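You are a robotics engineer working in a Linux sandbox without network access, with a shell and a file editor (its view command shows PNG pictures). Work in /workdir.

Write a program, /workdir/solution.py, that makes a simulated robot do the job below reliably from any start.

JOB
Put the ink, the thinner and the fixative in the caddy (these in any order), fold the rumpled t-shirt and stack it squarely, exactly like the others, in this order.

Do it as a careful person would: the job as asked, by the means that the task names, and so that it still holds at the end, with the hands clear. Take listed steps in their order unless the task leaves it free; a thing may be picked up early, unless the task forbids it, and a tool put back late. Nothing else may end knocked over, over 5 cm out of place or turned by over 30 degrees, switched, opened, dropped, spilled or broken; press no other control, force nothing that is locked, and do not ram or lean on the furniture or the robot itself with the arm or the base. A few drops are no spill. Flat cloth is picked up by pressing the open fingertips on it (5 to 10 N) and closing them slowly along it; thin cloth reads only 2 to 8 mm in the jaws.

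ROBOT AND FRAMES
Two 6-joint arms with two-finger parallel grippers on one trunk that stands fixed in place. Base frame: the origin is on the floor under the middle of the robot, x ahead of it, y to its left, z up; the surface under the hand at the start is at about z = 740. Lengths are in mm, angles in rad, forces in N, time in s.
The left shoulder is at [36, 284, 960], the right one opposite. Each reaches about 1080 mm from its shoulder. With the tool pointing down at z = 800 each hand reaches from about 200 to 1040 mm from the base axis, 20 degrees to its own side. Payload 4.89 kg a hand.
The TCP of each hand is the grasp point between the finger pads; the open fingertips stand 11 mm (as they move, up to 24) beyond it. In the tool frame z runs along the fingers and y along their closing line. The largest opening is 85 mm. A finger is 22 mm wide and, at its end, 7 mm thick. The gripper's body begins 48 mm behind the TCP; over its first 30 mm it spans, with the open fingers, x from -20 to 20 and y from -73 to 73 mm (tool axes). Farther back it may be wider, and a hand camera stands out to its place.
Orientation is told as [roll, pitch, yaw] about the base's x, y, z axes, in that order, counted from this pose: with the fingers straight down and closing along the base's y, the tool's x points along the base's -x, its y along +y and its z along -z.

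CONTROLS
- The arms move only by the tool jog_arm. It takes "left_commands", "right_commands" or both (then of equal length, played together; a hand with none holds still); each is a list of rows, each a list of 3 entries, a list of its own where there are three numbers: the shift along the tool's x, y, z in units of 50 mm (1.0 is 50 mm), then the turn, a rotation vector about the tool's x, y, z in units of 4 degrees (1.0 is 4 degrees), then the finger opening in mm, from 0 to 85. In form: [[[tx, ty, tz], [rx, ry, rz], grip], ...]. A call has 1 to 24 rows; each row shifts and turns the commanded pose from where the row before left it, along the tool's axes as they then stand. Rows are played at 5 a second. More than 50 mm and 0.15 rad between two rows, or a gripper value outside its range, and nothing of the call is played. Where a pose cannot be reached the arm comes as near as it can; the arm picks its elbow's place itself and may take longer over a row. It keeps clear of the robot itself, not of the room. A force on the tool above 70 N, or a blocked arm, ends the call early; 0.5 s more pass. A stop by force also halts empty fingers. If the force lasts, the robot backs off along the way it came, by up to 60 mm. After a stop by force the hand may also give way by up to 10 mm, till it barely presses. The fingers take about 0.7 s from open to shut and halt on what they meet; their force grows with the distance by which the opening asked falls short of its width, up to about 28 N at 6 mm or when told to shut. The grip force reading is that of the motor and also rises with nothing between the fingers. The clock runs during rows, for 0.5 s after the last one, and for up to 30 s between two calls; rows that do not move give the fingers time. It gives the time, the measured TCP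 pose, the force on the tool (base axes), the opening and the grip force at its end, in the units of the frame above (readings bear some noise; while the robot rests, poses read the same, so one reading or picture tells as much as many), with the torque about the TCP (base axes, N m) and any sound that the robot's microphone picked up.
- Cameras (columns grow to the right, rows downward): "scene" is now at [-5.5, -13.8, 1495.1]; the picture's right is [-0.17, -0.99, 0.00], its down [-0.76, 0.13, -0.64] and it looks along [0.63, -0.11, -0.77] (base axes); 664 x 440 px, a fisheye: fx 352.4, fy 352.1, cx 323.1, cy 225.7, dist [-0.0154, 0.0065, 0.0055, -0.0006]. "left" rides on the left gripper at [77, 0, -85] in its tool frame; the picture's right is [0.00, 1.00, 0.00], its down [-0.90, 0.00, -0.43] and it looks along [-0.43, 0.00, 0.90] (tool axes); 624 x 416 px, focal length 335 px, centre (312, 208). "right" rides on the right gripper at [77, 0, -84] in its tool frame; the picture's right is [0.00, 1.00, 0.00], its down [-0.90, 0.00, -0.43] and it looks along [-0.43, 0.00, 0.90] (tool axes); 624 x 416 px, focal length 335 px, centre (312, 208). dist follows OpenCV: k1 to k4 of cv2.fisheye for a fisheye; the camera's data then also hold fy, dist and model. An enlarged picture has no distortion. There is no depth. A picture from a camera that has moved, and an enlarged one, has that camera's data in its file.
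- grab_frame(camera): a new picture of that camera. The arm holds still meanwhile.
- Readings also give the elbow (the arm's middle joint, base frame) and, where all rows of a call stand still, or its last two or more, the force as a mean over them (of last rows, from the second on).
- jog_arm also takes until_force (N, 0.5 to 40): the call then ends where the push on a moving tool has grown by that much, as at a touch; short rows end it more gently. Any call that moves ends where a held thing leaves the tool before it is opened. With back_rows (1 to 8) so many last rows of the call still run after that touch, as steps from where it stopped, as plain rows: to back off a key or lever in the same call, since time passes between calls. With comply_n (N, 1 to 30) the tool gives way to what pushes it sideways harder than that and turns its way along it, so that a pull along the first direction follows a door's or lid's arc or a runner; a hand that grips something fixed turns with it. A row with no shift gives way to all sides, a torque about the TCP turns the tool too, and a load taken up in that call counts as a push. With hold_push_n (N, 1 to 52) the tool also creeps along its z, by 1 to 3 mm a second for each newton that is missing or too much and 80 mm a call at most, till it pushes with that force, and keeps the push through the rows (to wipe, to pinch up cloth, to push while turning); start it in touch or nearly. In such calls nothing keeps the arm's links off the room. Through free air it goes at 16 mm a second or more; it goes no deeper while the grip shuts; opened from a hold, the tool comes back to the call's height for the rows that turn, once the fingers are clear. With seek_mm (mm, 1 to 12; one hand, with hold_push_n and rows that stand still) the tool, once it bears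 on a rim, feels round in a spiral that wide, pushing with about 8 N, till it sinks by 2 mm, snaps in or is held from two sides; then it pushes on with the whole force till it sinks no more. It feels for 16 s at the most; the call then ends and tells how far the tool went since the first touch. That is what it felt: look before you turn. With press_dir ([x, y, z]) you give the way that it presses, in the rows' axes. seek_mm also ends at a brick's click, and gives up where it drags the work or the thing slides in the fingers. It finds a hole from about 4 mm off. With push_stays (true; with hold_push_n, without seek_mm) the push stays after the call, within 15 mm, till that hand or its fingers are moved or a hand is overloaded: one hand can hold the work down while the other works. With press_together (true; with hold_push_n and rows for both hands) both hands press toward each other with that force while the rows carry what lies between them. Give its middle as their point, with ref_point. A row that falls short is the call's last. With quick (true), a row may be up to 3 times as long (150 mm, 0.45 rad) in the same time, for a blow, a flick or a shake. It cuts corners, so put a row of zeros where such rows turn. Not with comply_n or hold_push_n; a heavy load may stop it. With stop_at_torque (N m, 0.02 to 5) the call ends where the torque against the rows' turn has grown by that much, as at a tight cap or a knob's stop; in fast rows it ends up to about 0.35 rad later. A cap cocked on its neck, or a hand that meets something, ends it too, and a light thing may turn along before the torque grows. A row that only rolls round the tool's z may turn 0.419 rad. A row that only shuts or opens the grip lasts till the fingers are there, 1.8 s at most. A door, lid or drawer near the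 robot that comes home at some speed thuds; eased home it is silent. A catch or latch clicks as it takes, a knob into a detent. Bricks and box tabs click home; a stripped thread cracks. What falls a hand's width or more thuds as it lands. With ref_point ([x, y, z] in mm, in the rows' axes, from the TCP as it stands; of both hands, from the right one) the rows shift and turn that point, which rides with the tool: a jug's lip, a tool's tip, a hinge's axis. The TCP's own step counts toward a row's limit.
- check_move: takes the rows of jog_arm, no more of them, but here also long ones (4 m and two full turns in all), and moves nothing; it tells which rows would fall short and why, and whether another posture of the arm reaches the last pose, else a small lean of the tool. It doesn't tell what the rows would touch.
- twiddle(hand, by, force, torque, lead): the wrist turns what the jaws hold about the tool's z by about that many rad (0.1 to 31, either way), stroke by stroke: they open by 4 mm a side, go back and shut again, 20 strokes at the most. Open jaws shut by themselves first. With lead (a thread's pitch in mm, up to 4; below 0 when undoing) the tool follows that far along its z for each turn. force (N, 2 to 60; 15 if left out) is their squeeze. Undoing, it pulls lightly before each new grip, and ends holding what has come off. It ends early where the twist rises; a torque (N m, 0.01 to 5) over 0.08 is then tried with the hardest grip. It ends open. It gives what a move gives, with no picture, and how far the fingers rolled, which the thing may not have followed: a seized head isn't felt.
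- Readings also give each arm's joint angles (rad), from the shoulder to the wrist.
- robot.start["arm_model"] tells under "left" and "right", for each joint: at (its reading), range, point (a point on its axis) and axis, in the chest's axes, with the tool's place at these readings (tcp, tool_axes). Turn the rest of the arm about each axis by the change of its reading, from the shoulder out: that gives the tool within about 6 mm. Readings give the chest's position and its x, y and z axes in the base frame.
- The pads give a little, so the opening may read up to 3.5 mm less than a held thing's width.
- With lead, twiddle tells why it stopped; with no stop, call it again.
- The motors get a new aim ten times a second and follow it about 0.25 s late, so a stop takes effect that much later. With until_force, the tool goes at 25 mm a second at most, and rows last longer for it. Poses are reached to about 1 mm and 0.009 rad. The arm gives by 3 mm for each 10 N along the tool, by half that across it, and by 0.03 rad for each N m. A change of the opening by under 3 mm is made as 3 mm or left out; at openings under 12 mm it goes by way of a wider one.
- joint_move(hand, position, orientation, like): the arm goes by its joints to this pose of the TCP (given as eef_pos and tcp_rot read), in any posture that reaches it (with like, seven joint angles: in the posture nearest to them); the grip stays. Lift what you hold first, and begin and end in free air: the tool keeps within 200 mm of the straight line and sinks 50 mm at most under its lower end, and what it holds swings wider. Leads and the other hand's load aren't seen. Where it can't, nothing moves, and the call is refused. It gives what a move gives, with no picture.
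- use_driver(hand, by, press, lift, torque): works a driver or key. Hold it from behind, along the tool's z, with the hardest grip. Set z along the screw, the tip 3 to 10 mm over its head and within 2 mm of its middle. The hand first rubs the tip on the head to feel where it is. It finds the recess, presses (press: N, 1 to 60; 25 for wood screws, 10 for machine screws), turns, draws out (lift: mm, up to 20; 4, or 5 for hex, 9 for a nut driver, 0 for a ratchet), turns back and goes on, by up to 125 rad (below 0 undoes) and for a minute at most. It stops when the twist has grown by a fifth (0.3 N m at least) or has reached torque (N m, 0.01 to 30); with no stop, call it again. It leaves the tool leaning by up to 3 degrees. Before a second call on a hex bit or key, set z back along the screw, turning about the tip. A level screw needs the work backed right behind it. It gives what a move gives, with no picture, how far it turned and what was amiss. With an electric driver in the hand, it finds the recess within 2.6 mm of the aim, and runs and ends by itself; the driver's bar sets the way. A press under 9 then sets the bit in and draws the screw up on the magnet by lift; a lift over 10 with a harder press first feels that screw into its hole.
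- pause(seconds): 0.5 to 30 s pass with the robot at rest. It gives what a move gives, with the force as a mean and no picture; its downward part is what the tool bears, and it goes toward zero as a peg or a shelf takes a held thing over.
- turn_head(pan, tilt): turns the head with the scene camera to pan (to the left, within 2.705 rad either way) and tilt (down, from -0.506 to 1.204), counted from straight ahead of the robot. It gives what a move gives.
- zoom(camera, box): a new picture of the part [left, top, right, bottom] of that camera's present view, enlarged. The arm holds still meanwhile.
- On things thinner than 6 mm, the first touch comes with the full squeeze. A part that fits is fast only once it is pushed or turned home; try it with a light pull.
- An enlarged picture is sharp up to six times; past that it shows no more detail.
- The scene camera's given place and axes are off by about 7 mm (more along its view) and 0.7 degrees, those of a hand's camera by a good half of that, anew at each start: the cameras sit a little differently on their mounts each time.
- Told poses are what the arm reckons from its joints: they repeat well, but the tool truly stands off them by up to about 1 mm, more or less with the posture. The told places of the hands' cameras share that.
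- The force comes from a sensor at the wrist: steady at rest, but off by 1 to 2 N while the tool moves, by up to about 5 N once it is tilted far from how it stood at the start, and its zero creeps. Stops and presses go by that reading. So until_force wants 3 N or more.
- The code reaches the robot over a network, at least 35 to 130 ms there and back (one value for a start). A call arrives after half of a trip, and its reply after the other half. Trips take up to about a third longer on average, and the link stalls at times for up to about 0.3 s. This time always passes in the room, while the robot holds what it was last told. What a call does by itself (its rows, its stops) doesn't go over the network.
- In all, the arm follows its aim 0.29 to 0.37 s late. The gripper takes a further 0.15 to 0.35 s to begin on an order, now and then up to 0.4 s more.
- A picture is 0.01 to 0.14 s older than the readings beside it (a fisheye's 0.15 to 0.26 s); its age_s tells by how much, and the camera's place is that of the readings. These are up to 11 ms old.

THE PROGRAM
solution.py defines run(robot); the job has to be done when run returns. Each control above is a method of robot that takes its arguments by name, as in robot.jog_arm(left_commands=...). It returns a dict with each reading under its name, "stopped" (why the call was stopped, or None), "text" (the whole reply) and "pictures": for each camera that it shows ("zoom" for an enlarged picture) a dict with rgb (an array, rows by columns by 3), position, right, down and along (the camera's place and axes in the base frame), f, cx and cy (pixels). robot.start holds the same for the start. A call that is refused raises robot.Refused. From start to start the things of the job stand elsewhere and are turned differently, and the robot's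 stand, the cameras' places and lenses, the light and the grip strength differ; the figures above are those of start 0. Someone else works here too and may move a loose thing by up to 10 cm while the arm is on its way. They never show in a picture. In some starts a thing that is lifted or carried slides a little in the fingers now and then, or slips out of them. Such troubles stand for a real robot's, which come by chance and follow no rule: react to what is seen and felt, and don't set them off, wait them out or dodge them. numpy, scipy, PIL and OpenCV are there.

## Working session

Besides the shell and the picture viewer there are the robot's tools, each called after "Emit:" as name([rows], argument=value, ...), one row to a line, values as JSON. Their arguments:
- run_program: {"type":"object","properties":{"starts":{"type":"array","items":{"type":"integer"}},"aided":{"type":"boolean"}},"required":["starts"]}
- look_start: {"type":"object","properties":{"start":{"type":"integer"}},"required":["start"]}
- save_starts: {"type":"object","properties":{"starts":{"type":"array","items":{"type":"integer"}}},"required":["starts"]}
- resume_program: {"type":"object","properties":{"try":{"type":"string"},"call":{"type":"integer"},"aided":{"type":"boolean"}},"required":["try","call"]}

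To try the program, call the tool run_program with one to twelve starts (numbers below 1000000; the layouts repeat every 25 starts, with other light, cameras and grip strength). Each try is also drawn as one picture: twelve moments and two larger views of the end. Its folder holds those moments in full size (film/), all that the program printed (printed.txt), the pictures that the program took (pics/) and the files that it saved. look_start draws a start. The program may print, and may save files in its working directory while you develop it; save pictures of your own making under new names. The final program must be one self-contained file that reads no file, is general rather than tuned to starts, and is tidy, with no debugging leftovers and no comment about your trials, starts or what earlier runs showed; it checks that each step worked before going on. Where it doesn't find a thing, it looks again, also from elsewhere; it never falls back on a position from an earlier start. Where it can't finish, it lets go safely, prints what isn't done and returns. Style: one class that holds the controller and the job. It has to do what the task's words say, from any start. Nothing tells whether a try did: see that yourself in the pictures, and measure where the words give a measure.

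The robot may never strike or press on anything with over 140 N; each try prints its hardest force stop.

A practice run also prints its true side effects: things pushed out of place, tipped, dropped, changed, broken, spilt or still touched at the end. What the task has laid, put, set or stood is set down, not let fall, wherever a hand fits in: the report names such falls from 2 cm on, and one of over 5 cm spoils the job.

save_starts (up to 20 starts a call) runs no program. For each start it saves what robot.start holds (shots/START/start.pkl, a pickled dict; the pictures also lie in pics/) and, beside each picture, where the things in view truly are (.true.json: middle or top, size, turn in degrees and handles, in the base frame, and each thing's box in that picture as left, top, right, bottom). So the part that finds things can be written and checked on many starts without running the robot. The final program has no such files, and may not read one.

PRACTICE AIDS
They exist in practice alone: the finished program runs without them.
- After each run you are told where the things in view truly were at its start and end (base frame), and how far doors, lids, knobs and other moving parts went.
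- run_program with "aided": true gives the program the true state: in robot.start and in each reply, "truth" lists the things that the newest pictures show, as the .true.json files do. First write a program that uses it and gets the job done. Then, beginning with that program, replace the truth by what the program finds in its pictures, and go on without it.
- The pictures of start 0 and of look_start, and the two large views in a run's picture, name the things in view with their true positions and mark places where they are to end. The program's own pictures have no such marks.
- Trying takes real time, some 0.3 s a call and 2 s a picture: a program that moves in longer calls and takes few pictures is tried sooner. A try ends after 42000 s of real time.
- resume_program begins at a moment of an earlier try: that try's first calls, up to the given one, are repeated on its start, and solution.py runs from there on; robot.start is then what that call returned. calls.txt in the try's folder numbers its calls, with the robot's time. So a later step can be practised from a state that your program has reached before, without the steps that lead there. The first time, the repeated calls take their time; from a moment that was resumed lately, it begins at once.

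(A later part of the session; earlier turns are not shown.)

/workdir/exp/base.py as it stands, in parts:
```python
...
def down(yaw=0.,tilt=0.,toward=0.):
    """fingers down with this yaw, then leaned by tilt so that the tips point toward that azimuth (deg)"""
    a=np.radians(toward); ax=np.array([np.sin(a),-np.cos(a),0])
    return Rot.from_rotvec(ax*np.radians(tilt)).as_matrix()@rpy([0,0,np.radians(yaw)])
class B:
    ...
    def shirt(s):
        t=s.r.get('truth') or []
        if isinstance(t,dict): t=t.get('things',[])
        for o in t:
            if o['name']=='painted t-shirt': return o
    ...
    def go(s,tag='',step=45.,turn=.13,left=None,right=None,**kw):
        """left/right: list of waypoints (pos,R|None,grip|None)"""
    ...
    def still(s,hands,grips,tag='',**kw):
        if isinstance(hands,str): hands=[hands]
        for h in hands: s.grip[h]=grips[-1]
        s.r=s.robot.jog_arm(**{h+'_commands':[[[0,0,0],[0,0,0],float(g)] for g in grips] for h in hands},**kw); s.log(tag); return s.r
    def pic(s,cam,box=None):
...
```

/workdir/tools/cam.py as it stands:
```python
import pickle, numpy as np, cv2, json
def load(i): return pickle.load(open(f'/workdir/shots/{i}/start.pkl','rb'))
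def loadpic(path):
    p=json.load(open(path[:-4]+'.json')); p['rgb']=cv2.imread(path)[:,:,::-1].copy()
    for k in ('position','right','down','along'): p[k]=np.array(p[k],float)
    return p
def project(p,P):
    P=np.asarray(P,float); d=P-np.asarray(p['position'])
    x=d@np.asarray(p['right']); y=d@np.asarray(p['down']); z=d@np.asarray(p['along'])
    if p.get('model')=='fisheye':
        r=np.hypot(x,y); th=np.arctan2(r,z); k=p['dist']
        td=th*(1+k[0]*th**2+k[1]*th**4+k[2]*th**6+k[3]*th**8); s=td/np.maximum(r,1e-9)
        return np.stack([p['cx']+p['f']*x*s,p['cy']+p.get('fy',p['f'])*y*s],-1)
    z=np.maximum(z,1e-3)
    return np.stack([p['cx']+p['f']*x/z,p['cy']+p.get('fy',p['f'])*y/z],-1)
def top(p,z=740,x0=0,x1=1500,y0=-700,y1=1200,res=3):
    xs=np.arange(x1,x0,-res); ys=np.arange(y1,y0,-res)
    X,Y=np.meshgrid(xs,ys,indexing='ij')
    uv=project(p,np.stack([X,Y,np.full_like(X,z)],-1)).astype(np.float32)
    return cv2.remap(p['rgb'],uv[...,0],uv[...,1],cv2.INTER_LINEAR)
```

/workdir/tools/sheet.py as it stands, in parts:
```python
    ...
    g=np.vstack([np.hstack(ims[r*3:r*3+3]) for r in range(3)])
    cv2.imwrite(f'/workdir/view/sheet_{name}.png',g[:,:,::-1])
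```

```bash
cd /workdir; ls runs/004_start0 runs/004_start0/*/; cat runs/004_start0/calls.txt; cut -c1-260 runs/004_start0/printed.txt | head -60
```

```text
runs/004_start0:
calls.txt
film
film.png
pics
printed.txt
solution.py

runs/004_start0/film/:
00_0s.png
01_5s.png
02_5s.png
03_11s.png
04_11s.png
05_17s.png
06_17s.png
07_24s.png
08_24s.png
09_24s.png
10_24s.png
11_24s.png

runs/004_start0/pics/:
000_left.json
000_left.png
000_right.json
000_right.png
000_scene.json
000_scene.png
003_right.json
003_right.png
006_right.json
006_right.png
007_zoom.json
007_zoom.png
009_zoom.json
009_zoom.png
012_right.json
012_right.png
014_right.json
014_right.png
021_scene.json
021_scene.png
1 1.2 s turn_head
2 3.7 s jog_arm
3 3.8 s grab_frame
4 5.2 s jog_arm
5 5.3 s grab_frame
6 5.4 s zoom
7 8.6 s jog_arm
8 8.7 s zoom
9 10.6 s jog_arm
10 10.7 s grab_frame
11 11.8 s jog_arm
12 11.9 s grab_frame
13 15.2 s jog_arm
14 16.9 s jog_arm
15 21.2 s jog_arm
16 24.2 s jog_arm
17 24.3 s grab_frame
dict_keys(['stopped', 'text', 'clock', 'left_eef_pos', 'left_tcp_rot', 'left_contact_force', 'left_ft_torque', 'left_gripper_width', 'left_grasp_force', 'left_joint angles', 'left_elbow', 'right_eef_pos', 'right_tcp_rot', 'right_contact_force', 'right_ft_torqu
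<class 'list'>
clock: 1.2
left_eef_pos: [522.3, 202.7, 1014.3]
left_tcp_rot: [0.0, 0.0, 0.0]
left_contact_force: [0.1, -0.2, 0.1]
left_ft_torque: [0.03, 0.01, 0.0]
left_gripper_width: 85.2
left_grasp_force: 0.0
left_joint angles: [0.175, 0.054, 0.0, 1.85, 1.902, 1.571, 0.175]
left_elbow: [81.0, 409.1, 1383.9]
right_eef_pos: [565.5, -260.4, 1079.2]
right_tcp_rot: [0.0, 0.0, 0.0]
right_contact_force: [0.0, 0.1, -0.3]
right_ft_torque: [-0.02, 0.01, 0.0]
right_gripper_width: 85.2
right_grasp_force: 0.0
right_joint angles: [0.051, 0.061, 0.0, 1.67, 1.733, 1.571, 0.052]
right_elbow: [86.0, -412.1, 1384.0]
chest position: [0.0, 0.1, 960.1]
chest axes: [[1.0, 0.0, 0.0], [0.0, 1.0, 0.0], [0.0, 0.0, 1.0]]
head pan, tilt: [0.099, 0.901]
dict_keys(['stopped', 'text', 'clock', 'left_eef_pos', 'left_tcp_rot', 'left_contact_force', 'left_ft_torque', 'left_gripper_width', 'left_grasp_force', 'left_joint angles', 'left_elbow', 'right_eef_pos', 'right_tcp_rot', 'right_contact_force', 'right_ft_torqu
[head] t=1.2 real=2 stop=None | l [522.3, 202.7, 1014.3] F[0.1, -0.2, 0.1] w85.2 g0.0 | r [565.5, -260.4, 1079.2] F[0.0, 0.1, -0.3] w85.2 g0.0
[over] t=3.7 real=7 stop=None | l [522.4, 202.9, 1014.3] F[-0.1, 0.0, 0.3] w85.2 g0.1 | r [790.3, -41.2, 999.6] F[1.0, -0.6, -0.4] w85.2 g0.0
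clock: 3.7
left_eef_pos: [522.4, 202.9, 1014.3]
left_tcp_rot: [0.0, 0.0, 0.0]
left_contact_force: [-0.1, 0.0, 0.3]
left_ft_torque: [-0.01, -0.01, 0.0]
left_gripper_width: 85.2
left_grasp_force: 0.1
left_joint angles: [0.175, 0.054, 0.0, 1.85, 1.902, 1.571, 0.175]
left_elbow: [81.0, 409.1, 1383.9]
right_eef_pos: [790.3, -41.2, 999.6]
right_tcp_rot: [-0.005, -0.349, 0.002]
right_contact_force: [1.0, -0.6, -0.4]
right_ft_torque: [0.09, 0.13, -0.01]
right_gripper_width: 85.2
right_grasp_force: 0.0
right_joint angles: [0.351, 0.67, 0.0, 1.154, 2.152, 1.693, 0.33]
right_elbow: [306.0, -322.8, 1292.9]
right joints allow a turn about the tool's z of: [2.618, -3.316]
chest position: [0.1, 0.1, 960.1]
chest axes: [[1.0, 0.0001, -0.0001], [-0.0001, 1.0, 0.0001], [0.0001, -0.0001, 1.0]]
head pan, tilt: [0.099, 0.901]
dict_keys([])
   truth {'name': 'painted t-shirt', 'centre': [839.0, -41.0, 772.0], 'corners': [[768.0, 46.0, 743.0], [836.0, -168.0, 748.0], [913.0, -120.0, 742.0], [814.0, 79.0, 744.0]], 'top_z': 851.0, 'own_corners': [[765.0, -13.0, 741.0], [835.0, -34.0, 741.0], [845.0,
[pic] t=3.7 real=8 stop=None | l [522.4, 202.9, 1014.3] F[-0.1, 0.0, 0.3] w85.2 g0.1 | r [790.3, -41.2, 999.6] F[1.0, -0.6, -0.4] w85.2 g0.0
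[over] t=5.2 real=11 stop=None | l [522.4, 202.7, 1014.4] F[0.1, 0.1, 0.3] w85.2 g0.1 | r [799.9, -41.4, 900.3] F[0.1, 0.1, -0.2] w85.2 g0.1
   truth {'name': 'painted t-shirt', 'centre': [839.0, -41.0, 772.0], 'corners': [[768.0, 46.0, 743.0], [836.0, -168.0, 748.0], [913.0, -120.0, 742.0], [814.0, 79.0, 744.0]], 'top_z': 851.0, 'own_corners': [[765.0, -13.0, 741.0], [835.0, -34.0, 741.0], [845.0,
   truth {'name': 'painted t-shirt', 'centre': [839.0, -41.0, 772.0], 'corners': [[768.0, 46.0, 743.0], [836.0, -168.0, 748.0], [913.0, -120.0, 742.0], [814.0, 79.0, 744.0]], 'top_z': 851.0, 'own_corners': [[765.0, -13.0, 741.0], [835.0, -34.0, 741.0], [845.0,
{'position': array([  -5.9,    8. , 1493.5]), 'right': array([ 0.1, -1. ,  0. ]), 'down': array([-0.8, -0.1, -0.6]), 'along': array([ 0.6,  0.1, -0.8]), 'f': 1160.2, 'cx': 79.7, 'cy': 575.2, 'age_s': 0.225, 'rgb': (664, 664, 3)}
[away] t=8.6 real=23 stop=None | l [522.3, 202.5, 1014.4] F[0.5, -0.3, 0.6] w85.2 g0.0 | r [599.8, -299.3, 998.8] F[0.3, 0.5, 0.2] w85.2 g0.0
   truth {'name': 'painted t-shirt', 'centre': [839.0, -41.0, 772.0], 'corners': [[768.0, 46.0, 743.0], [836.0, -168.0, 748.0], [913.0, -120.0, 742.0], [814.0, 79.0, 744.0]], 'top_z': 851.0, 'own_corners': [[765.0, -13.0, 741.0], [835.0, -34.0, 741.0], [845.0,
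[x] t=8.6 real=25 stop=None | l [522.3, 202.5, 1014.4] F[0.5, -0.3, 0.6] w85.2 g0.0 | r [599.8, -299.3, 998.8] F[0.3, 0.5, 0.2] w85.2 g0.0
[pile] t=10.6 real=30 stop=None | l [522.2, 202.7, 1014.4] F[-0.2, 0.0, 0.4] w85.2 g0.0 | r [400.5, -140.9, 950.0] F[0.2, 0.4, -0.2] w85.2 g0.0
   truth {'name': 'painted t-shirt', 'centre': [839.0, -41.0, 772.0], 'corners': [[768.0, 46.0, 743.0], [836.0, -168.0, 748.0], [913.0, -120.0, 742.0], [814.0, 79.0, 744.0]], 'top_z': 851.0, 'own_corners': [[765.0, -13.0, 741.0], [835.0, -34.0, 741.0], [845.0,
[pile] t=11.8 real=34 stop=None | l [522.3, 202.6, 1014.3] F[0.3, 0.3, 0.7] w85.2 g0.1 | r [339.3, -141.7, 1000.2] F[0.0, 0.2, -0.3] w85.2 g0.2
   truth {'name': 'painted t-shirt', 'centre': [839.0, -41.0, 772.0], 'corners': [[768.0, 46.0, 743.0], [836.0, -168.0, 748.0], [913.0, -120.0, 742.0], [814.0, 79.0, 744.0]], 'top_z': 851.0, 'own_corners': [[765.0, -13.0, 741.0], [835.0, -34.0, 741.0], [845.0,
```

View /workdir/runs/004_start0/film.png

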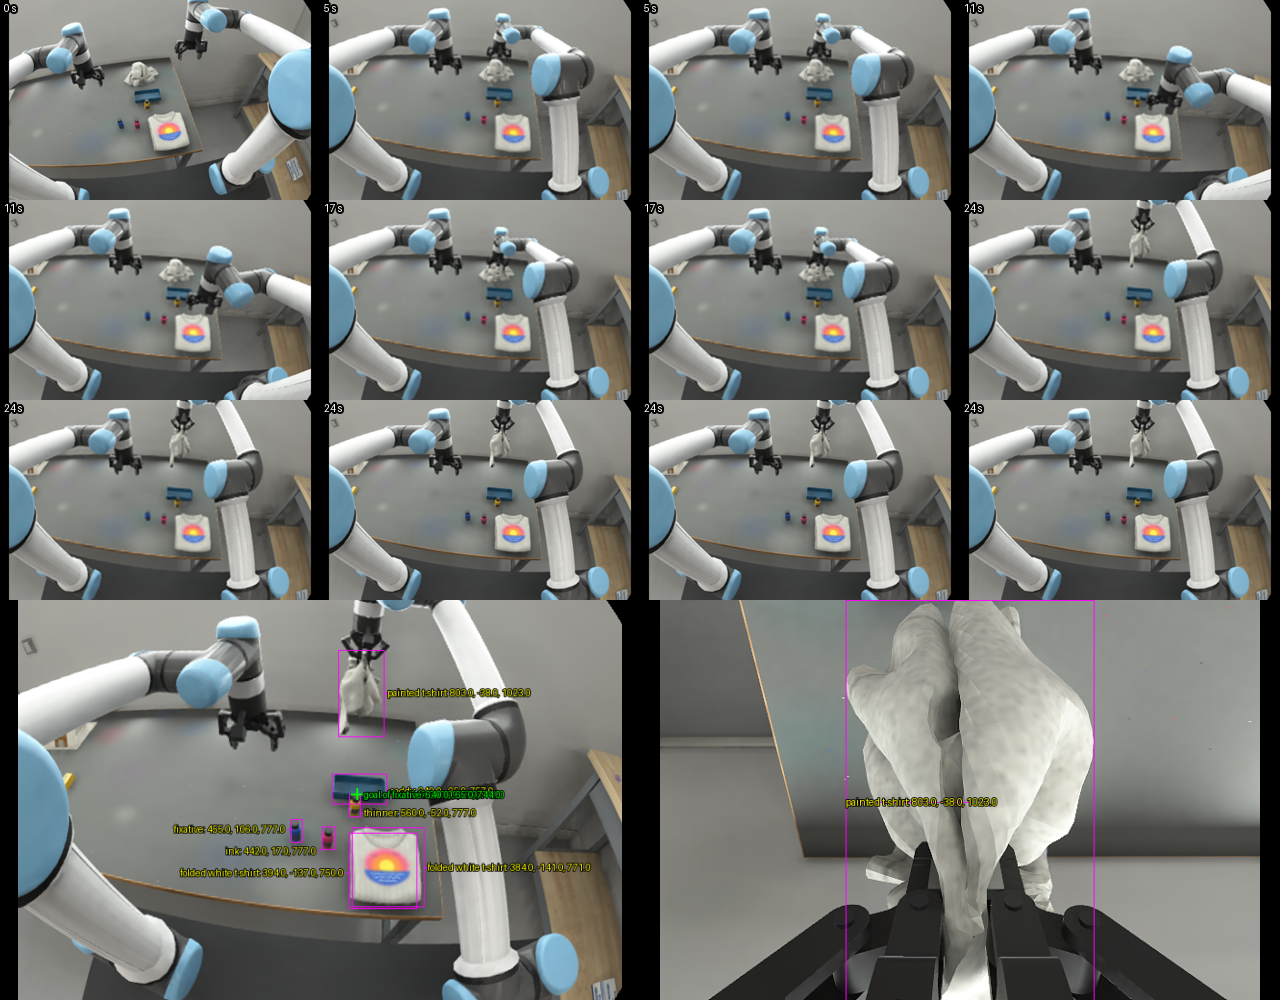

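```bash
cd /workdir; cat > tools/mont.py <<'E'
import sys,cv2,numpy as np,os
# mont.py out cols height files...
out,cols,H=sys.argv[1],int(sys.argv[2]),int(sys.argv[3]); ims=[]
for f in sys.argv[4:]:
    im=cv2.imread(f); s=H/im.shape[0]; im=cv2.resize(im,None,fx=s,fy=s,interpolation=cv2.INTER_AREA if s<1 else cv2.INTER_CUBIC)
    cv2.putText(im,f.split('/')[1][:14]+' '+os.path.basename(f)[:-4] if f.count('/')>1 else os.path.basename(f),(5,16),0,.5,(0,0,255),1); ims.append(im[:H])
W=max(i.shape[1] for i in ims); ims=[cv2.copyMakeBorder(i,0,H-i.shape[0],0,W-i.shape[1],0) for i in ims]
while len(ims)%cols: ims.append(np.zeros_like(ims[0]))
cv2.imwrite('/workdir/view/'+out+'.png',np.vstack([np.hstack(ims[i:i+cols]) for i in range(0,len(ims),cols)]))
E
R=runs/004_start0/pics; python3 tools/mont.py m 2 600 $R/003_right.png $R/006_right.png $R/009_zoom.png $R/014_right.png
```

```text
(no output)
```

View /workdir/view/m.png

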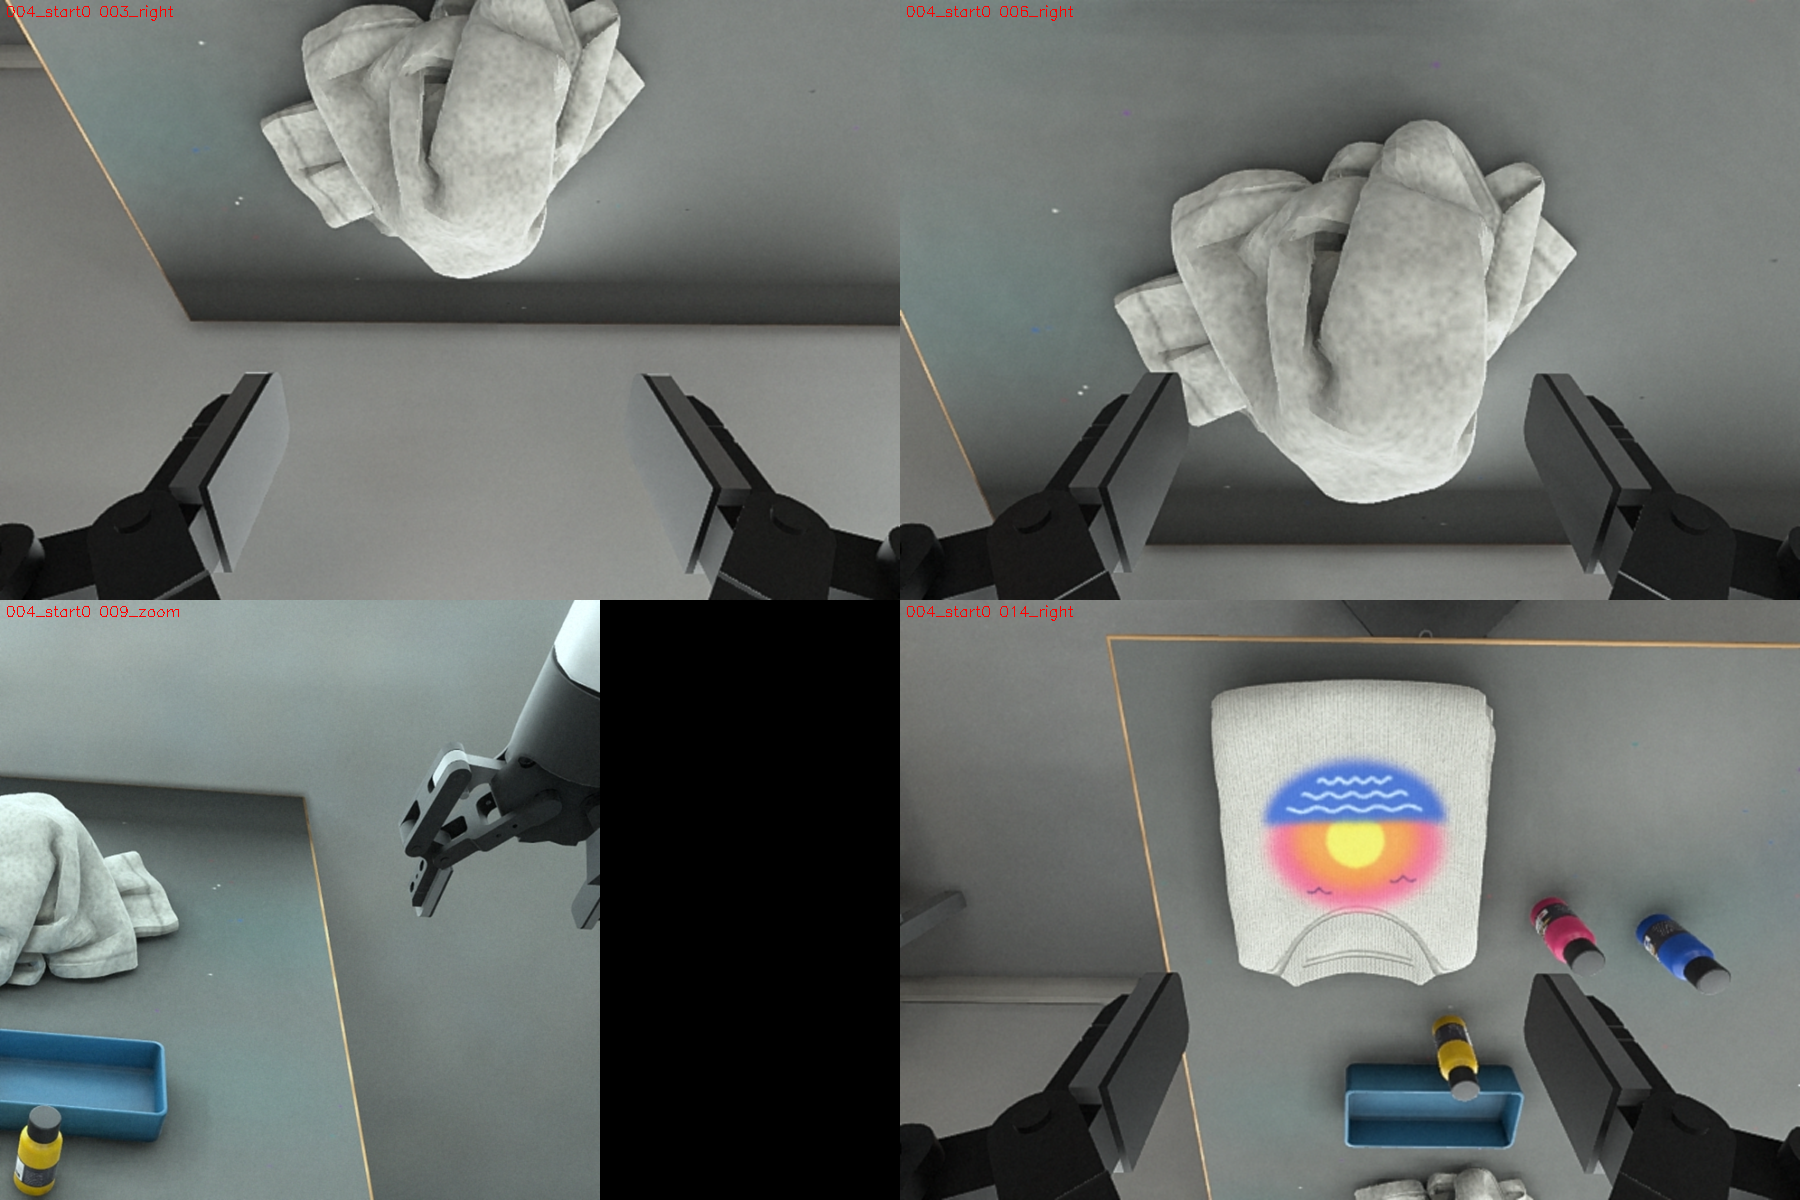

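```bash
cd /workdir; python3 - <<'E'
import sys; sys.path.insert(0,'/workdir/tools')
from cam import *
p=loadpic('runs/004_start0/pics/006_right.png')
x0,x1,y0,y1,res=720,1000,-200,120,.4
im=top(p,744,x0,x1,y0,y1,res)
f=lambda x,y:(int((y1-y)/res),int((x1-x)/res))
for g in range(x0,x1,20): cv2.line(im,f(g,y0),f(g,y0+6),(0,255,0),1); cv2.putText(im,str(g),f(g,y1),0,.4,(255,0,0))
for g in range(y0,y1,20): cv2.putText(im,str(g),f(x0+4,g),0,.4,(255,0,0))
for n,q in zip(['h1','h2','A','B','neck'],[[765.0, -13.0, 741.0], [835.0, -34.0, 741.0], [845.0, -151.0, 741.0], [820.0, 52.0, 741.0],[907,-95,0]]):
    cv2.circle(im,f(*q[:2]),4,(255,0,0),-1); cv2.putText(im,n,f(*q[:2]),0,.7,(255,0,0))
for q in [[768.0, 46.0, 743.0], [836.0, -168.0, 748.0], [913.0, -120.0, 742.0], [814.0, 79.0, 744.0]]: cv2.circle(im,f(*q[:2]),4,(0,0,255),-1)
p=loadpic('runs/004_start0/pics/014_right.png')
im2=top(p,782,244,524,-300,20,res)
cv2.imwrite('view/m.png',np.hstack([im,im2])[:,:,::-1])
E
```

```text
(no output)
```

View /workdir/view/m.png

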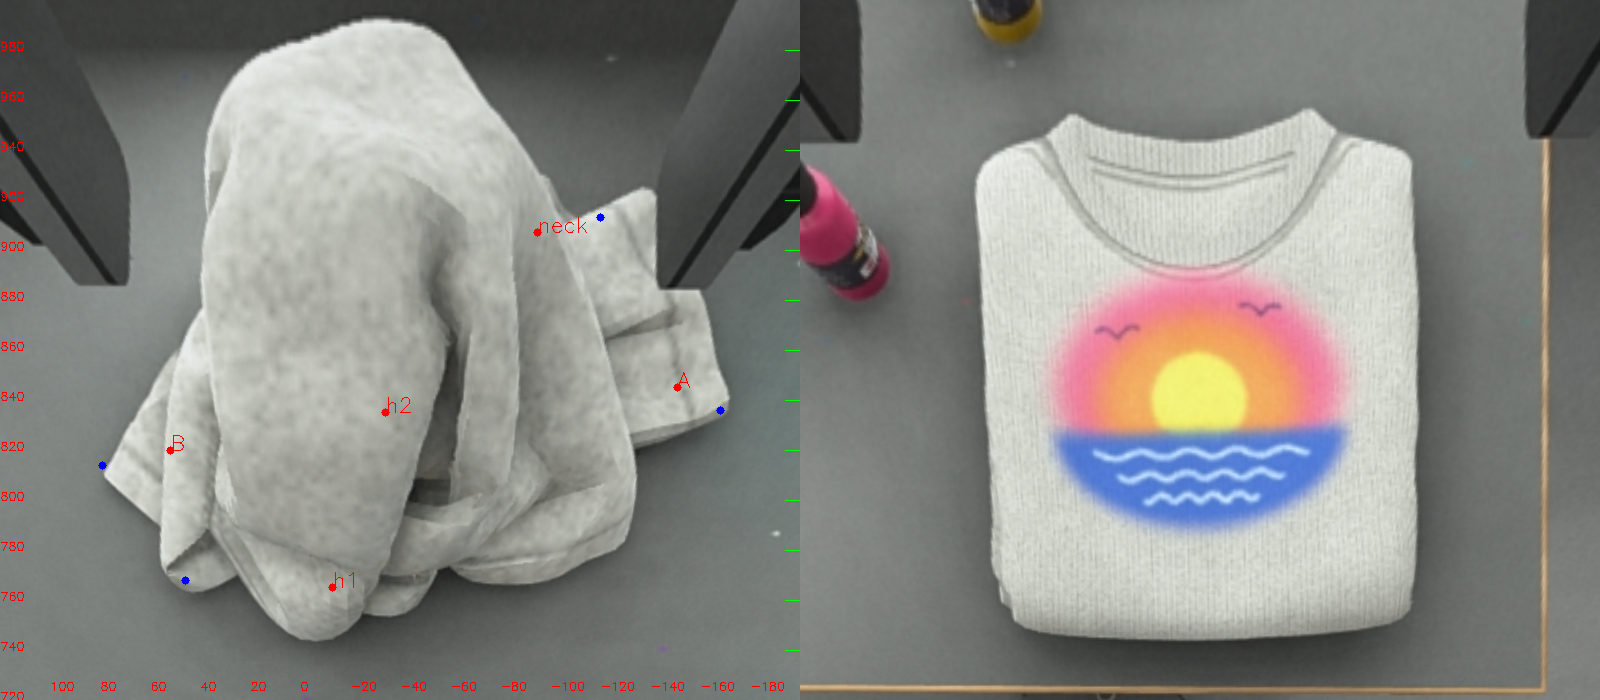

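```bash
cd /workdir; which gcc g++ cc clang rustc; cat > exp/e2.py <<'E'
def run(robot):
    b=B(robot)
    o=b.shirt(); c=np.array(o['centre'],float); n=np.array(o['neck'])-c; a=np.arctan2(n[1],n[0])
    H=lambda x,y,z:np.array([c[0]+x*np.cos(a)-y*np.sin(a),c[1]+x*np.sin(a)+y*np.cos(a),z])
    b.r=robot.turn_head(pan=0.2,tilt=0.8)
    if abs(c[0]-839)<3:
        for g in (85,60,40,25,10,0):
            b.go('cal',left=[([500,350,800],down(0),g),([500,350,772],None,g)])
            b.go('touch%d'%g,left=([500,350,740],None),step=5,until_force=5)
        b.go('up',left=([500,350,950],None))
    A=H(76,-84,0); Bp=H(-84,69,0); z=np.array([0,0,1.])
    ya=np.degrees(a)+38+110; yb=np.degrees(a)+38-90
    print('yaws',ya,yb)
    RA=down(ya); RB=down(yb)
    b.go('over',right=[(A+[0,-40,920],RA,36),(A+[0,-15,800],RA),(A+z*766,RA)],left=[(Bp+[0,40,920],RB,36),(Bp+[0,15,800],RB),(Bp+z*766,RB)])
    print(b.r['text'])
    b.pic('right'); b.pic('left')
    b.still(['left','right'],[36,36,36,36,36],'press',hold_push_n=7)
    print(b.r['text'])
    b.still(['left','right'],[28,20,12,0,0],'close',hold_push_n=7)
    b.go('lift',right=[(A+[0,-10,830],),([700,A[1]-30,1100],down(90,20,20))],left=[(Bp+[0,10,830],),([700,Bp[1]+30,1100],down(-90,20,0))])
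    b.pic('scene')
    b.go('carry',right=([620,-50,1220],down(90,40,20)),left=([620,330,1220],down(-90,40,0)))
    b.pic('scene')
    b.go('wide',right=([620,-70,1220],),left=([620,350,1220],),step=10)
    b.pic('scene')
    b.go('wide',right=([620,-85,1220],),left=([620,365,1220],),step=10)
    b.pic('scene');b.pic('scene',[190,0,490,300]);b.pic('left');b.pic('right')
E
cat exp/base.py exp/e2.py > solution.py
```

```text
which: no gcc in (/usr/local/sbin:/usr/local/bin:/usr/sbin:/usr/bin:/sbin:/bin)
which: no g++ in (/usr/local/sbin:/usr/local/bin:/usr/sbin:/usr/bin:/sbin:/bin)
which: no cc in (/usr/local/sbin:/usr/local/bin:/usr/sbin:/usr/bin:/sbin:/bin)
which: no clang in (/usr/local/sbin:/usr/local/bin:/usr/sbin:/usr/bin:/sbin:/bin)
which: no rustc in (/usr/local/sbin:/usr/local/bin:/usr/sbin:/usr/bin:/sbin:/bin)
```

Emit:
run_program(starts=[0,1,6,22], aided=true)

```text
start 0: the program ran to its end; ended at 47 s after 30 calls; force stops 0; side effects: shirt is still touched; picture: runs/005_start0/film.png
truly, at the start (base frame, mm): ink middle [442.0, 17.0, 777.0], turned -4.0 degrees; paint caddy top [640.0, -65.0, 744.0], turned -90.0 degrees; thinner middle [560.0, -52.0, 777.0], turned 120.0 degrees; fixative middle [455.0, 106.0, 777.0], turned 37.0 degrees; painted t-shirt middle [839.0, -41.0, 772.0], its own corners (two of the hem, then the upper outer ends) [[765.0, -13.0, 741.0], [835.0, -34.0, 741.0], [845.0, -151.0, 741.0], [820.0, 52.0, 741.0]], the middle of its top edge [907.0, -95.0, 745.0], 21% lying open; folded white t-shirt middle [384.0, -141.0, 771.0], turned -88.0 degrees; caddy middle [640.0, -65.0, 757.0], turned -90.0 degrees; folded white t-shirt middle [394.0, -137.0, 750.0], turned -91.0 degrees
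truly, at the end (base frame, mm): ink middle [442.0, 17.0, 777.0], turned -4.0 degrees; paint caddy top [640.0, -65.0, 744.0], turned -90.0 degrees; thinner middle [560.0, -52.0, 777.0], turned 120.0 degrees; fixative middle [455.0, 106.0, 777.0], turned 37.0 degrees; painted t-shirt middle [632.0, 139.0, 1091.0], its own corners (two of the hem, then the upper outer ends) [[628.0, 279.0, 897.0], [627.0, -22.0, 910.0], [632.0, -74.0, 1206.0], [636.0, 352.0, 1201.0]], the middle of its top edge [654.0, 130.0, 1088.0], 19% lying open
 | r [619.5, -50.5, 1219.6] F[2.9, -0.5, -1.5] w3.6 g7.0
   truth {'name': 'painted t-shirt', 'centre': [630.0, 138.0, 1071.0], 'corners': [[626.0, -54.0, 1212.0], [634.0, -53.0, 1199.0], [640.0, 327.0, 1198.0], [626.0, 339.0, 1212.0]], 'top_z': 1215.0, 'own_corners': [[629.0, 282.0, 889.0], [631.0, -17.0, 903.0], [631.0, -40.0, 1206.0], [634.0, 316.0, 1201.0]], 'lies_open': 0.21, 'neck': [672.0, 112.0, 1067.0]}
[wide] t=45.4 real=618 stop=None | l [620.2, 350.1, 1219.9] F[0.0, -0.3, -0.5] w2.7 g26.9 | r [619.8, -70.5, 1220.4] F[3.2, 0.4, -1.8] w3.6 g6.6
   truth {'name': 'painted t-shirt', 'centre': [632.0, 138.0, 1082.0], 'corners': [[626.0, -74.0, 1213.0], [634.0, -73.0, 1200.0], [642.0, 348.0, 1197.0], [628.0, 359.0, 1212.0]], 'top_z': 1216.0, 'own_corners': [[630.0, 280.0, 893.0], [629.0, -21.0, 907.0], [632.0, -60.0, 1206.0], [636.0, 337.0, 1201.0]], 'lies_open': 0.2, 'neck': [660.0, 124.0, 1076.0]}
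[wide] t=46.6 real=637 stop=None | l [619.9, 365.4, 1220.1] F[0.0, -0.2, -0.5] w2.7 g27.7 | r [620.4, -84.7, 1220.5] F[2.7, 0.4, -1.5] w3.6 g6.7
   truth {'name': 'painted t-shirt', 'centre': [632.0, 139.0, 1091.0], 'corners': [[627.0, -89.0, 1213.0], [648.0, -76.0, 1189.0], [642.0, 363.0, 1197.0], [628.0, 374.0, 1211.0]], 'top_z': 1216.0, 'own_corners': [[627.0, 278.0, 897.0], [625.0, -22.0, 910.0], [632.0, -74.0, 1206.0], [636.0, 352.0, 1201.0]], 'lies_open': 0.19, 'neck': [655.0, 130.0, 1088.0]}
   truth {'name': 'painted t-shirt', 'centre': [632.0, 139.0, 1091.0], 'corners': [[628.0, 375.0, 1211.0], [627.0, -89.0, 1213.0], [648.0, -76.0, 1189.0], [637.0, 369.0, 1201.0]], 'top_z': 1216.0, 'own_corners': [[627.0, 279.0, 898.0], [625.0, -22.0, 910.0], [632.0, -74.0, 1206.0], [636.0, 352.0, 1201.0]], 'lies_open': 0.19, 'neck': [653.0, 130.0, 1088.0]}
   truth {'name': 'painted t-shirt', 'centre': [632.0, 139.0, 1091.0], 'corners': [[628.0, 374.0, 1211.0], [626.0, -89.0, 1213.0], [648.0, -76.0, 1189.0], [636.0, 369.0, 1201.0]], 'top_z': 1216.0, 'own_corners': [[628.0, 279.0, 898.0], [626.0, -22.0, 910.0], [632.0, -74.0, 1206.0], [636.0, 352.0, 1201.0]], 'lies_open': 0.19, 'neck': [653.0, 130.0, 1088.0]}
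   truth {'name': 'painted t-shirt', 'centre': [632.0, 139.0, 1091.0], 'corners': [[626.0, -89.0, 1213.0], [648.0, -76.0, 1189.0], [642.0, 363.0, 1197.0], [628.0, 374.0, 1211.0]], 'top_z': 1216.0, 'own_corners': [[628.0, 279.0, 898.0], [627.0, -22.0, 910.0], [632.0, -74.0, 1206.0], [636.0, 352.0, 1201.0]], 'lies_open': 0.19, 'neck': [654.0, 130.0, 1088.0]}

start 1: the program ran to its end; ended at 24 s after 17 calls; force stops 0; side effects: shirt is still touched; picture: runs/005_start1/film.png
truly, at the start (base frame, mm): ink middle [388.0, 90.0, 777.0], turned -57.0 degrees; paint caddy top [572.0, -72.0, 744.0], turned -100.0 degrees; thinner middle [455.0, 101.0, 777.0], turned -138.0 degrees; fixative middle [677.0, 97.0, 777.0], turned -46.0 degrees; painted t-shirt middle [788.0, -96.0, 772.0], its own corners (two of the hem, then the upper outer ends) [[709.0, -99.0, 741.0], [782.0, -92.0, 741.0], [836.0, -195.0, 741.0], [735.0, -18.0, 741.0]], the middle of its top edge [871.0, -120.0, 745.0], 21% lying open; caddy middle [572.0, -72.0, 757.0], turned -100.0 degrees; folded white t-shirt middle [350.0, -118.0, 771.0], turned -88.0 degrees; folded white t-shirt middle [360.0, -112.0, 750.0], turned -90.0 degrees
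truly, at the end (base frame, mm): ink middle [388.0, 90.0, 777.0], turned -57.0 degrees; paint caddy top [572.0, -72.0, 744.0], turned -100.0 degrees; thinner middle [455.0, 101.0, 777.0], turned -138.0 degrees; fixative middle [677.0, 97.0, 777.0], turned -46.0 degrees; painted t-shirt middle [632.0, 137.0, 1093.0], its own corners (two of the hem, then the upper outer ends) [[627.0, 274.0, 894.0], [634.0, -17.0, 927.0], [631.0, -76.0, 1207.0], [637.0, 353.0, 1198.0]], the middle of its top edge [693.0, 126.0, 1099.0], 23% lying open
| r [619.9, -49.7, 1220.0] F[-0.6, -0.3, -0.9] w3.6 g11.9
   truth {'name': 'painted t-shirt', 'centre': [629.0, 138.0, 1071.0], 'corners': [[625.0, -53.0, 1214.0], [646.0, -48.0, 1191.0], [642.0, 327.0, 1198.0], [630.0, 339.0, 1210.0]], 'top_z': 1215.0, 'own_corners': [[628.0, 284.0, 885.0], [615.0, 4.0, 905.0], [630.0, -41.0, 1207.0], [637.0, 318.0, 1200.0]], 'lies_open': 0.24, 'neck': [702.0, 110.0, 1073.0]}
[wide] t=22.4 real=530 stop=None | l [620.4, 349.7, 1220.1] F[1.8, -1.4, 0.5] w3.6 g6.0 | r [620.0, -70.7, 1220.4] F[-1.1, 0.9, -0.9] w3.6 g11.8
   truth {'name': 'painted t-shirt', 'centre': [633.0, 136.0, 1082.0], 'corners': [[625.0, -74.0, 1214.0], [647.0, -68.0, 1191.0], [642.0, 347.0, 1196.0], [631.0, 359.0, 1208.0]], 'top_z': 1215.0, 'own_corners': [[632.0, 279.0, 888.0], [633.0, -11.0, 915.0], [631.0, -62.0, 1207.0], [638.0, 338.0, 1198.0]], 'lies_open': 0.23, 'neck': [697.0, 119.0, 1086.0]}
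[wide] t=23.6 real=558 stop=None | l [620.2, 364.8, 1219.9] F[1.7, -1.9, 0.4] w3.6 g6.3 | r [620.1, -84.5, 1219.5] F[-0.6, 1.0, -0.8] w3.6 g12.3
   truth {'name': 'painted t-shirt', 'centre': [632.0, 137.0, 1093.0], 'corners': [[625.0, -88.0, 1213.0], [647.0, -80.0, 1192.0], [642.0, 361.0, 1195.0], [630.0, 374.0, 1208.0]], 'top_z': 1214.0, 'own_corners': [[627.0, 275.0, 894.0], [637.0, -15.0, 926.0], [631.0, -76.0, 1207.0], [637.0, 353.0, 1198.0]], 'lies_open': 0.22, 'neck': [692.0, 126.0, 1099.0]}
   truth {'name': 'painted t-shirt', 'centre': [632.0, 137.0, 1093.0], 'corners': [[625.0, -88.0, 1213.0], [647.0, -80.0, 1192.0], [642.0, 361.0, 1195.0], [630.0, 374.0, 1208.0]], 'top_z': 1214.0, 'own_corners': [[627.0, 275.0, 894.0], [636.0, -16.0, 926.0], [631.0, -76.0, 1207.0], [637.0, 353.0, 1198.0]], 'lies_open': 0.22, 'neck': [692.0, 126.0, 1099.0]}
   truth {'name': 'painted t-shirt', 'centre': [632.0, 137.0, 1093.0], 'corners': [[625.0, -88.0, 1213.0], [647.0, -80.0, 1192.0], [642.0, 361.0, 1195.0], [630.0, 374.0, 1208.0]], 'top_z': 1214.0, 'own_corners': [[627.0, 275.0, 894.0], [635.0, -16.0, 927.0], [631.0, -76.0, 1207.0], [637.0, 353.0, 1198.0]], 'lies_open': 0.22, 'neck': [692.0, 126.0, 1099.0]}
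   truth {'name': 'painted t-shirt', 'centre': [632.0, 137.0, 1093.0], 'corners': [[625.0, -88.0, 1213.0], [647.0, -80.0, 1192.0], [642.0, 361.0, 1195.0], [630.0, 374.0, 1208.0]], 'top_z': 1214.0, 'own_corners': [[627.0, 274.0, 894.0], [634.0, -17.0, 927.0], [631.0, -76.0, 1207.0], [637.0, 353.0, 1198.0]], 'lies_open': 0.23, 'neck': [693.0, 126.0, 1099.0]}

start 6: the program ran to its end; ended at 24 s after 17 calls; force stops 0; side effects: shirt is still touched; picture: runs/005_start6/film.png
truly, at the start (base frame, mm): ink middle [744.0, 202.0, 777.0], turned 30.0 degrees; paint caddy top [610.0, -57.0, 744.0], turned -110.0 degrees; thinner middle [440.0, 124.0, 777.0], turned -155.0 degrees; fixative middle [592.0, 133.0, 777.0], turned -118.0 degrees; painted t-shirt middle [788.0, -60.0, 772.0], its own corners (two of the hem, then the upper outer ends) [[710.0, -76.0, 741.0], [780.0, -58.0, 741.0], [851.0, -151.0, 741.0], [722.0, 8.0, 741.0]], the middle of its top edge [874.0, -71.0, 745.0], 21% lying open; caddy middle [610.0, -57.0, 757.0], turned -110.0 degrees
truly, at the end (base frame, mm): ink middle [744.0, 202.0, 777.0], turned 30.0 degrees; paint caddy top [610.0, -57.0, 744.0], turned -110.0 degrees; thinner middle [440.0, 124.0, 777.0], turned -155.0 degrees; fixative middle [592.0, 133.0, 777.0], turned -118.0 degrees; painted t-shirt middle [634.0, 138.0, 1094.0], its own corners (two of the hem, then the upper outer ends) [[627.0, 279.0, 896.0], [635.0, -19.0, 912.0], [632.0, -77.0, 1207.0], [629.0, 351.0, 1210.0]], the middle of its top edge [666.0, 133.0, 1103.0], 21% lying open
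3 | r [620.3, -50.0, 1220.3] F[-1.1, 0.5, -1.2] w3.0 g6.8
   truth {'name': 'painted t-shirt', 'centre': [632.0, 138.0, 1072.0], 'corners': [[626.0, -56.0, 1212.0], [635.0, -53.0, 1200.0], [633.0, 338.0, 1206.0], [630.0, 336.0, 1211.0]], 'top_z': 1216.0, 'own_corners': [[614.0, 283.0, 886.0], [631.0, -5.0, 903.0], [631.0, -41.0, 1207.0], [631.0, 316.0, 1209.0]], 'lies_open': 0.27, 'neck': [718.0, 120.0, 1087.0]}
[wide] t=22.3 real=524 stop=None | l [619.8, 349.5, 1219.5] F[0.6, 0.7, -1.5] w3.4 g10.3 | r [620.4, -69.5, 1219.6] F[-1.2, 0.5, -0.9] w3.0 g6.6
   truth {'name': 'painted t-shirt', 'centre': [634.0, 138.0, 1081.0], 'corners': [[627.0, -76.0, 1212.0], [635.0, -73.0, 1200.0], [631.0, 357.0, 1205.0], [629.0, 355.0, 1210.0]], 'top_z': 1215.0, 'own_corners': [[633.0, 282.0, 888.0], [640.0, -13.0, 904.0], [632.0, -61.0, 1206.0], [630.0, 336.0, 1208.0]], 'lies_open': 0.23, 'neck': [701.0, 127.0, 1094.0]}
[wide] t=23.5 real=549 stop=None | l [619.6, 365.1, 1220.8] F[0.8, 0.6, -1.6] w3.4 g10.3 | r [620.5, -85.2, 1220.7] F[-0.9, 0.4, -1.3] w3.0 g6.1
   truth {'name': 'painted t-shirt', 'centre': [632.0, 138.0, 1094.0], 'corners': [[628.0, 371.0, 1212.0], [627.0, -91.0, 1213.0], [635.0, -89.0, 1201.0], [631.0, 373.0, 1206.0]], 'top_z': 1216.0, 'own_corners': [[626.0, 279.0, 896.0], [631.0, -19.0, 912.0], [632.0, -77.0, 1207.0], [629.0, 351.0, 1210.0]], 'lies_open': 0.2, 'neck': [658.0, 134.0, 1102.0]}
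   truth {'name': 'painted t-shirt', 'centre': [633.0, 138.0, 1094.0], 'corners': [[628.0, 371.0, 1212.0], [627.0, -91.0, 1213.0], [635.0, -89.0, 1201.0], [631.0, 373.0, 1206.0]], 'top_z': 1216.0, 'own_corners': [[626.0, 279.0, 896.0], [632.0, -19.0, 913.0], [632.0, -77.0, 1207.0], [629.0, 351.0, 1210.0]], 'lies_open': 0.21, 'neck': [664.0, 133.0, 1103.0]}
   truth {'name': 'painted t-shirt', 'centre': [634.0, 138.0, 1094.0], 'corners': [[627.0, -91.0, 1213.0], [635.0, -89.0, 1201.0], [631.0, 373.0, 1206.0], [628.0, 371.0, 1212.0]], 'top_z': 1216.0, 'own_corners': [[626.0, 279.0, 896.0], [633.0, -19.0, 912.0], [632.0, -77.0, 1207.0], [629.0, 351.0, 1210.0]], 'lies_open': 0.21, 'neck': [668.0, 133.0, 1103.0]}
   truth {'name': 'painted t-shirt', 'centre': [634.0, 138.0, 1094.0], 'corners': [[628.0, 371.0, 1212.0], [627.0, -91.0, 1213.0], [635.0, -89.0, 1201.0], [631.0, 373.0, 1206.0]], 'top_z': 1216.0, 'own_corners': [[627.0, 279.0, 896.0], [634.0, -19.0, 912.0], [632.0, -77.0, 1207.0], [629.0, 351.0, 1210.0]], 'lies_open': 0.21, 'neck': [668.0, 133.0, 1103.0]}

start 22: the program ran to its end; ended at 24 s after 17 calls; force stops 0; side effects: shirt is still touched; picture: runs/005_start22/film.png
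truly, at the start (base frame, mm): ink middle [670.0, -42.0, 777.0], turned 1.0 degrees; paint caddy top [568.0, -85.0, 744.0], turned -82.0 degrees; thinner middle [395.0, 210.0, 777.0], turned -37.0 degrees; fixative middle [613.0, 183.0, 777.0], turned 42.0 degrees; painted t-shirt middle [773.0, -53.0, 772.0], its own corners (two of the hem, then the upper outer ends) [[695.0, -36.0, 741.0], [767.0, -47.0, 741.0], [794.0, -161.0, 741.0], [740.0, 36.0, 741.0]], the middle of its top edge [847.0, -97.0, 745.0], 21% lying open; caddy middle [568.0, -85.0, 757.0], turned -82.0 degrees
truly, at the end (base frame, mm): ink middle [670.0, -42.0, 777.0], turned 1.0 degrees; paint caddy top [568.0, -85.0, 744.0], turned -82.0 degrees; thinner middle [395.0, 210.0, 777.0], turned -37.0 degrees; fixative middle [613.0, 183.0, 777.0], turned 42.0 degrees; painted t-shirt middle [633.0, 137.0, 1094.0], its own corners (two of the hem, then the upper outer ends) [[630.0, 275.0, 898.0], [628.0, -25.0, 915.0], [631.0, -76.0, 1208.0], [636.0, 354.0, 1200.0]], the middle of its top edge [660.0, 133.0, 1089.0], 19% lying open
| r [620.1, -50.1, 1221.5] F[2.1, -0.5, -1.5] w3.6 g8.1
   truth {'name': 'painted t-shirt', 'centre': [633.0, 137.0, 1075.0], 'corners': [[626.0, -53.0, 1215.0], [642.0, -48.0, 1197.0], [641.0, 330.0, 1200.0], [628.0, 340.0, 1211.0]], 'top_z': 1218.0, 'own_corners': [[640.0, 278.0, 888.0], [631.0, -20.0, 908.0], [631.0, -41.0, 1209.0], [636.0, 320.0, 1201.0]], 'lies_open': 0.25, 'neck': [703.0, 122.0, 1069.0]}
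[wide] t=22.2 real=544 stop=None | l [620.2, 350.6, 1220.9] F[-1.6, 1.4, -0.3] w2.8 g33.3 | r [619.9, -69.9, 1219.7] F[2.4, 0.2, -1.2] w3.6 g8.0
   truth {'name': 'painted t-shirt', 'centre': [634.0, 138.0, 1085.0], 'corners': [[626.0, -73.0, 1213.0], [641.0, -68.0, 1194.0], [643.0, 350.0, 1200.0], [629.0, 360.0, 1212.0]], 'top_z': 1216.0, 'own_corners': [[636.0, 278.0, 893.0], [630.0, -21.0, 910.0], [631.0, -61.0, 1207.0], [637.0, 340.0, 1201.0]], 'lies_open': 0.22, 'neck': [678.0, 130.0, 1076.0]}
[wide] t=23.5 real=572 stop=None | l [619.8, 364.6, 1219.6] F[-1.5, 0.9, -0.4] w2.8 g33.4 | r [620.3, -85.2, 1220.1] F[2.0, 0.3, -1.3] w3.6 g8.5
   truth {'name': 'painted t-shirt', 'centre': [634.0, 137.0, 1095.0], 'corners': [[626.0, -88.0, 1213.0], [641.0, -82.0, 1194.0], [642.0, 363.0, 1198.0], [628.0, 374.0, 1211.0]], 'top_z': 1216.0, 'own_corners': [[629.0, 274.0, 898.0], [623.0, -25.0, 915.0], [631.0, -76.0, 1208.0], [636.0, 354.0, 1200.0]], 'lies_open': 0.19, 'neck': [661.0, 133.0, 1089.0]}
   truth {'name': 'painted t-shirt', 'centre': [633.0, 137.0, 1095.0], 'corners': [[626.0, -88.0, 1213.0], [641.0, -82.0, 1194.0], [642.0, 363.0, 1198.0], [628.0, 374.0, 1211.0]], 'top_z': 1216.0, 'own_corners': [[630.0, 275.0, 898.0], [626.0, -25.0, 915.0], [631.0, -76.0, 1208.0], [636.0, 354.0, 1200.0]], 'lies_open': 0.19, 'neck': [660.0, 133.0, 1089.0]}
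   truth {'name': 'painted t-shirt', 'centre': [633.0, 137.0, 1094.0], 'corners': [[626.0, -88.0, 1213.0], [641.0, -82.0, 1194.0], [642.0, 363.0, 1198.0], [628.0, 374.0, 1211.0]], 'top_z': 1216.0, 'own_corners': [[632.0, 275.0, 898.0], [630.0, -25.0, 915.0], [631.0, -76.0, 1208.0], [636.0, 354.0, 1200.0]], 'lies_open': 0.18, 'neck': [660.0, 133.0, 1089.0]}
   truth {'name': 'painted t-shirt', 'centre': [633.0, 137.0, 1094.0], 'corners': [[626.0, -88.0, 1213.0], [641.0, -82.0, 1194.0], [642.0, 363.0, 1198.0], [628.0, 374.0, 1211.0]], 'top_z': 1216.0, 'own_corners': [[631.0, 275.0, 898.0], [629.0, -25.0, 915.0], [631.0, -76.0, 1208.0], [636.0, 354.0, 1200.0]], 'lies_open': 0.19, 'neck': [660.0, 133.0, 1089.0]}
```

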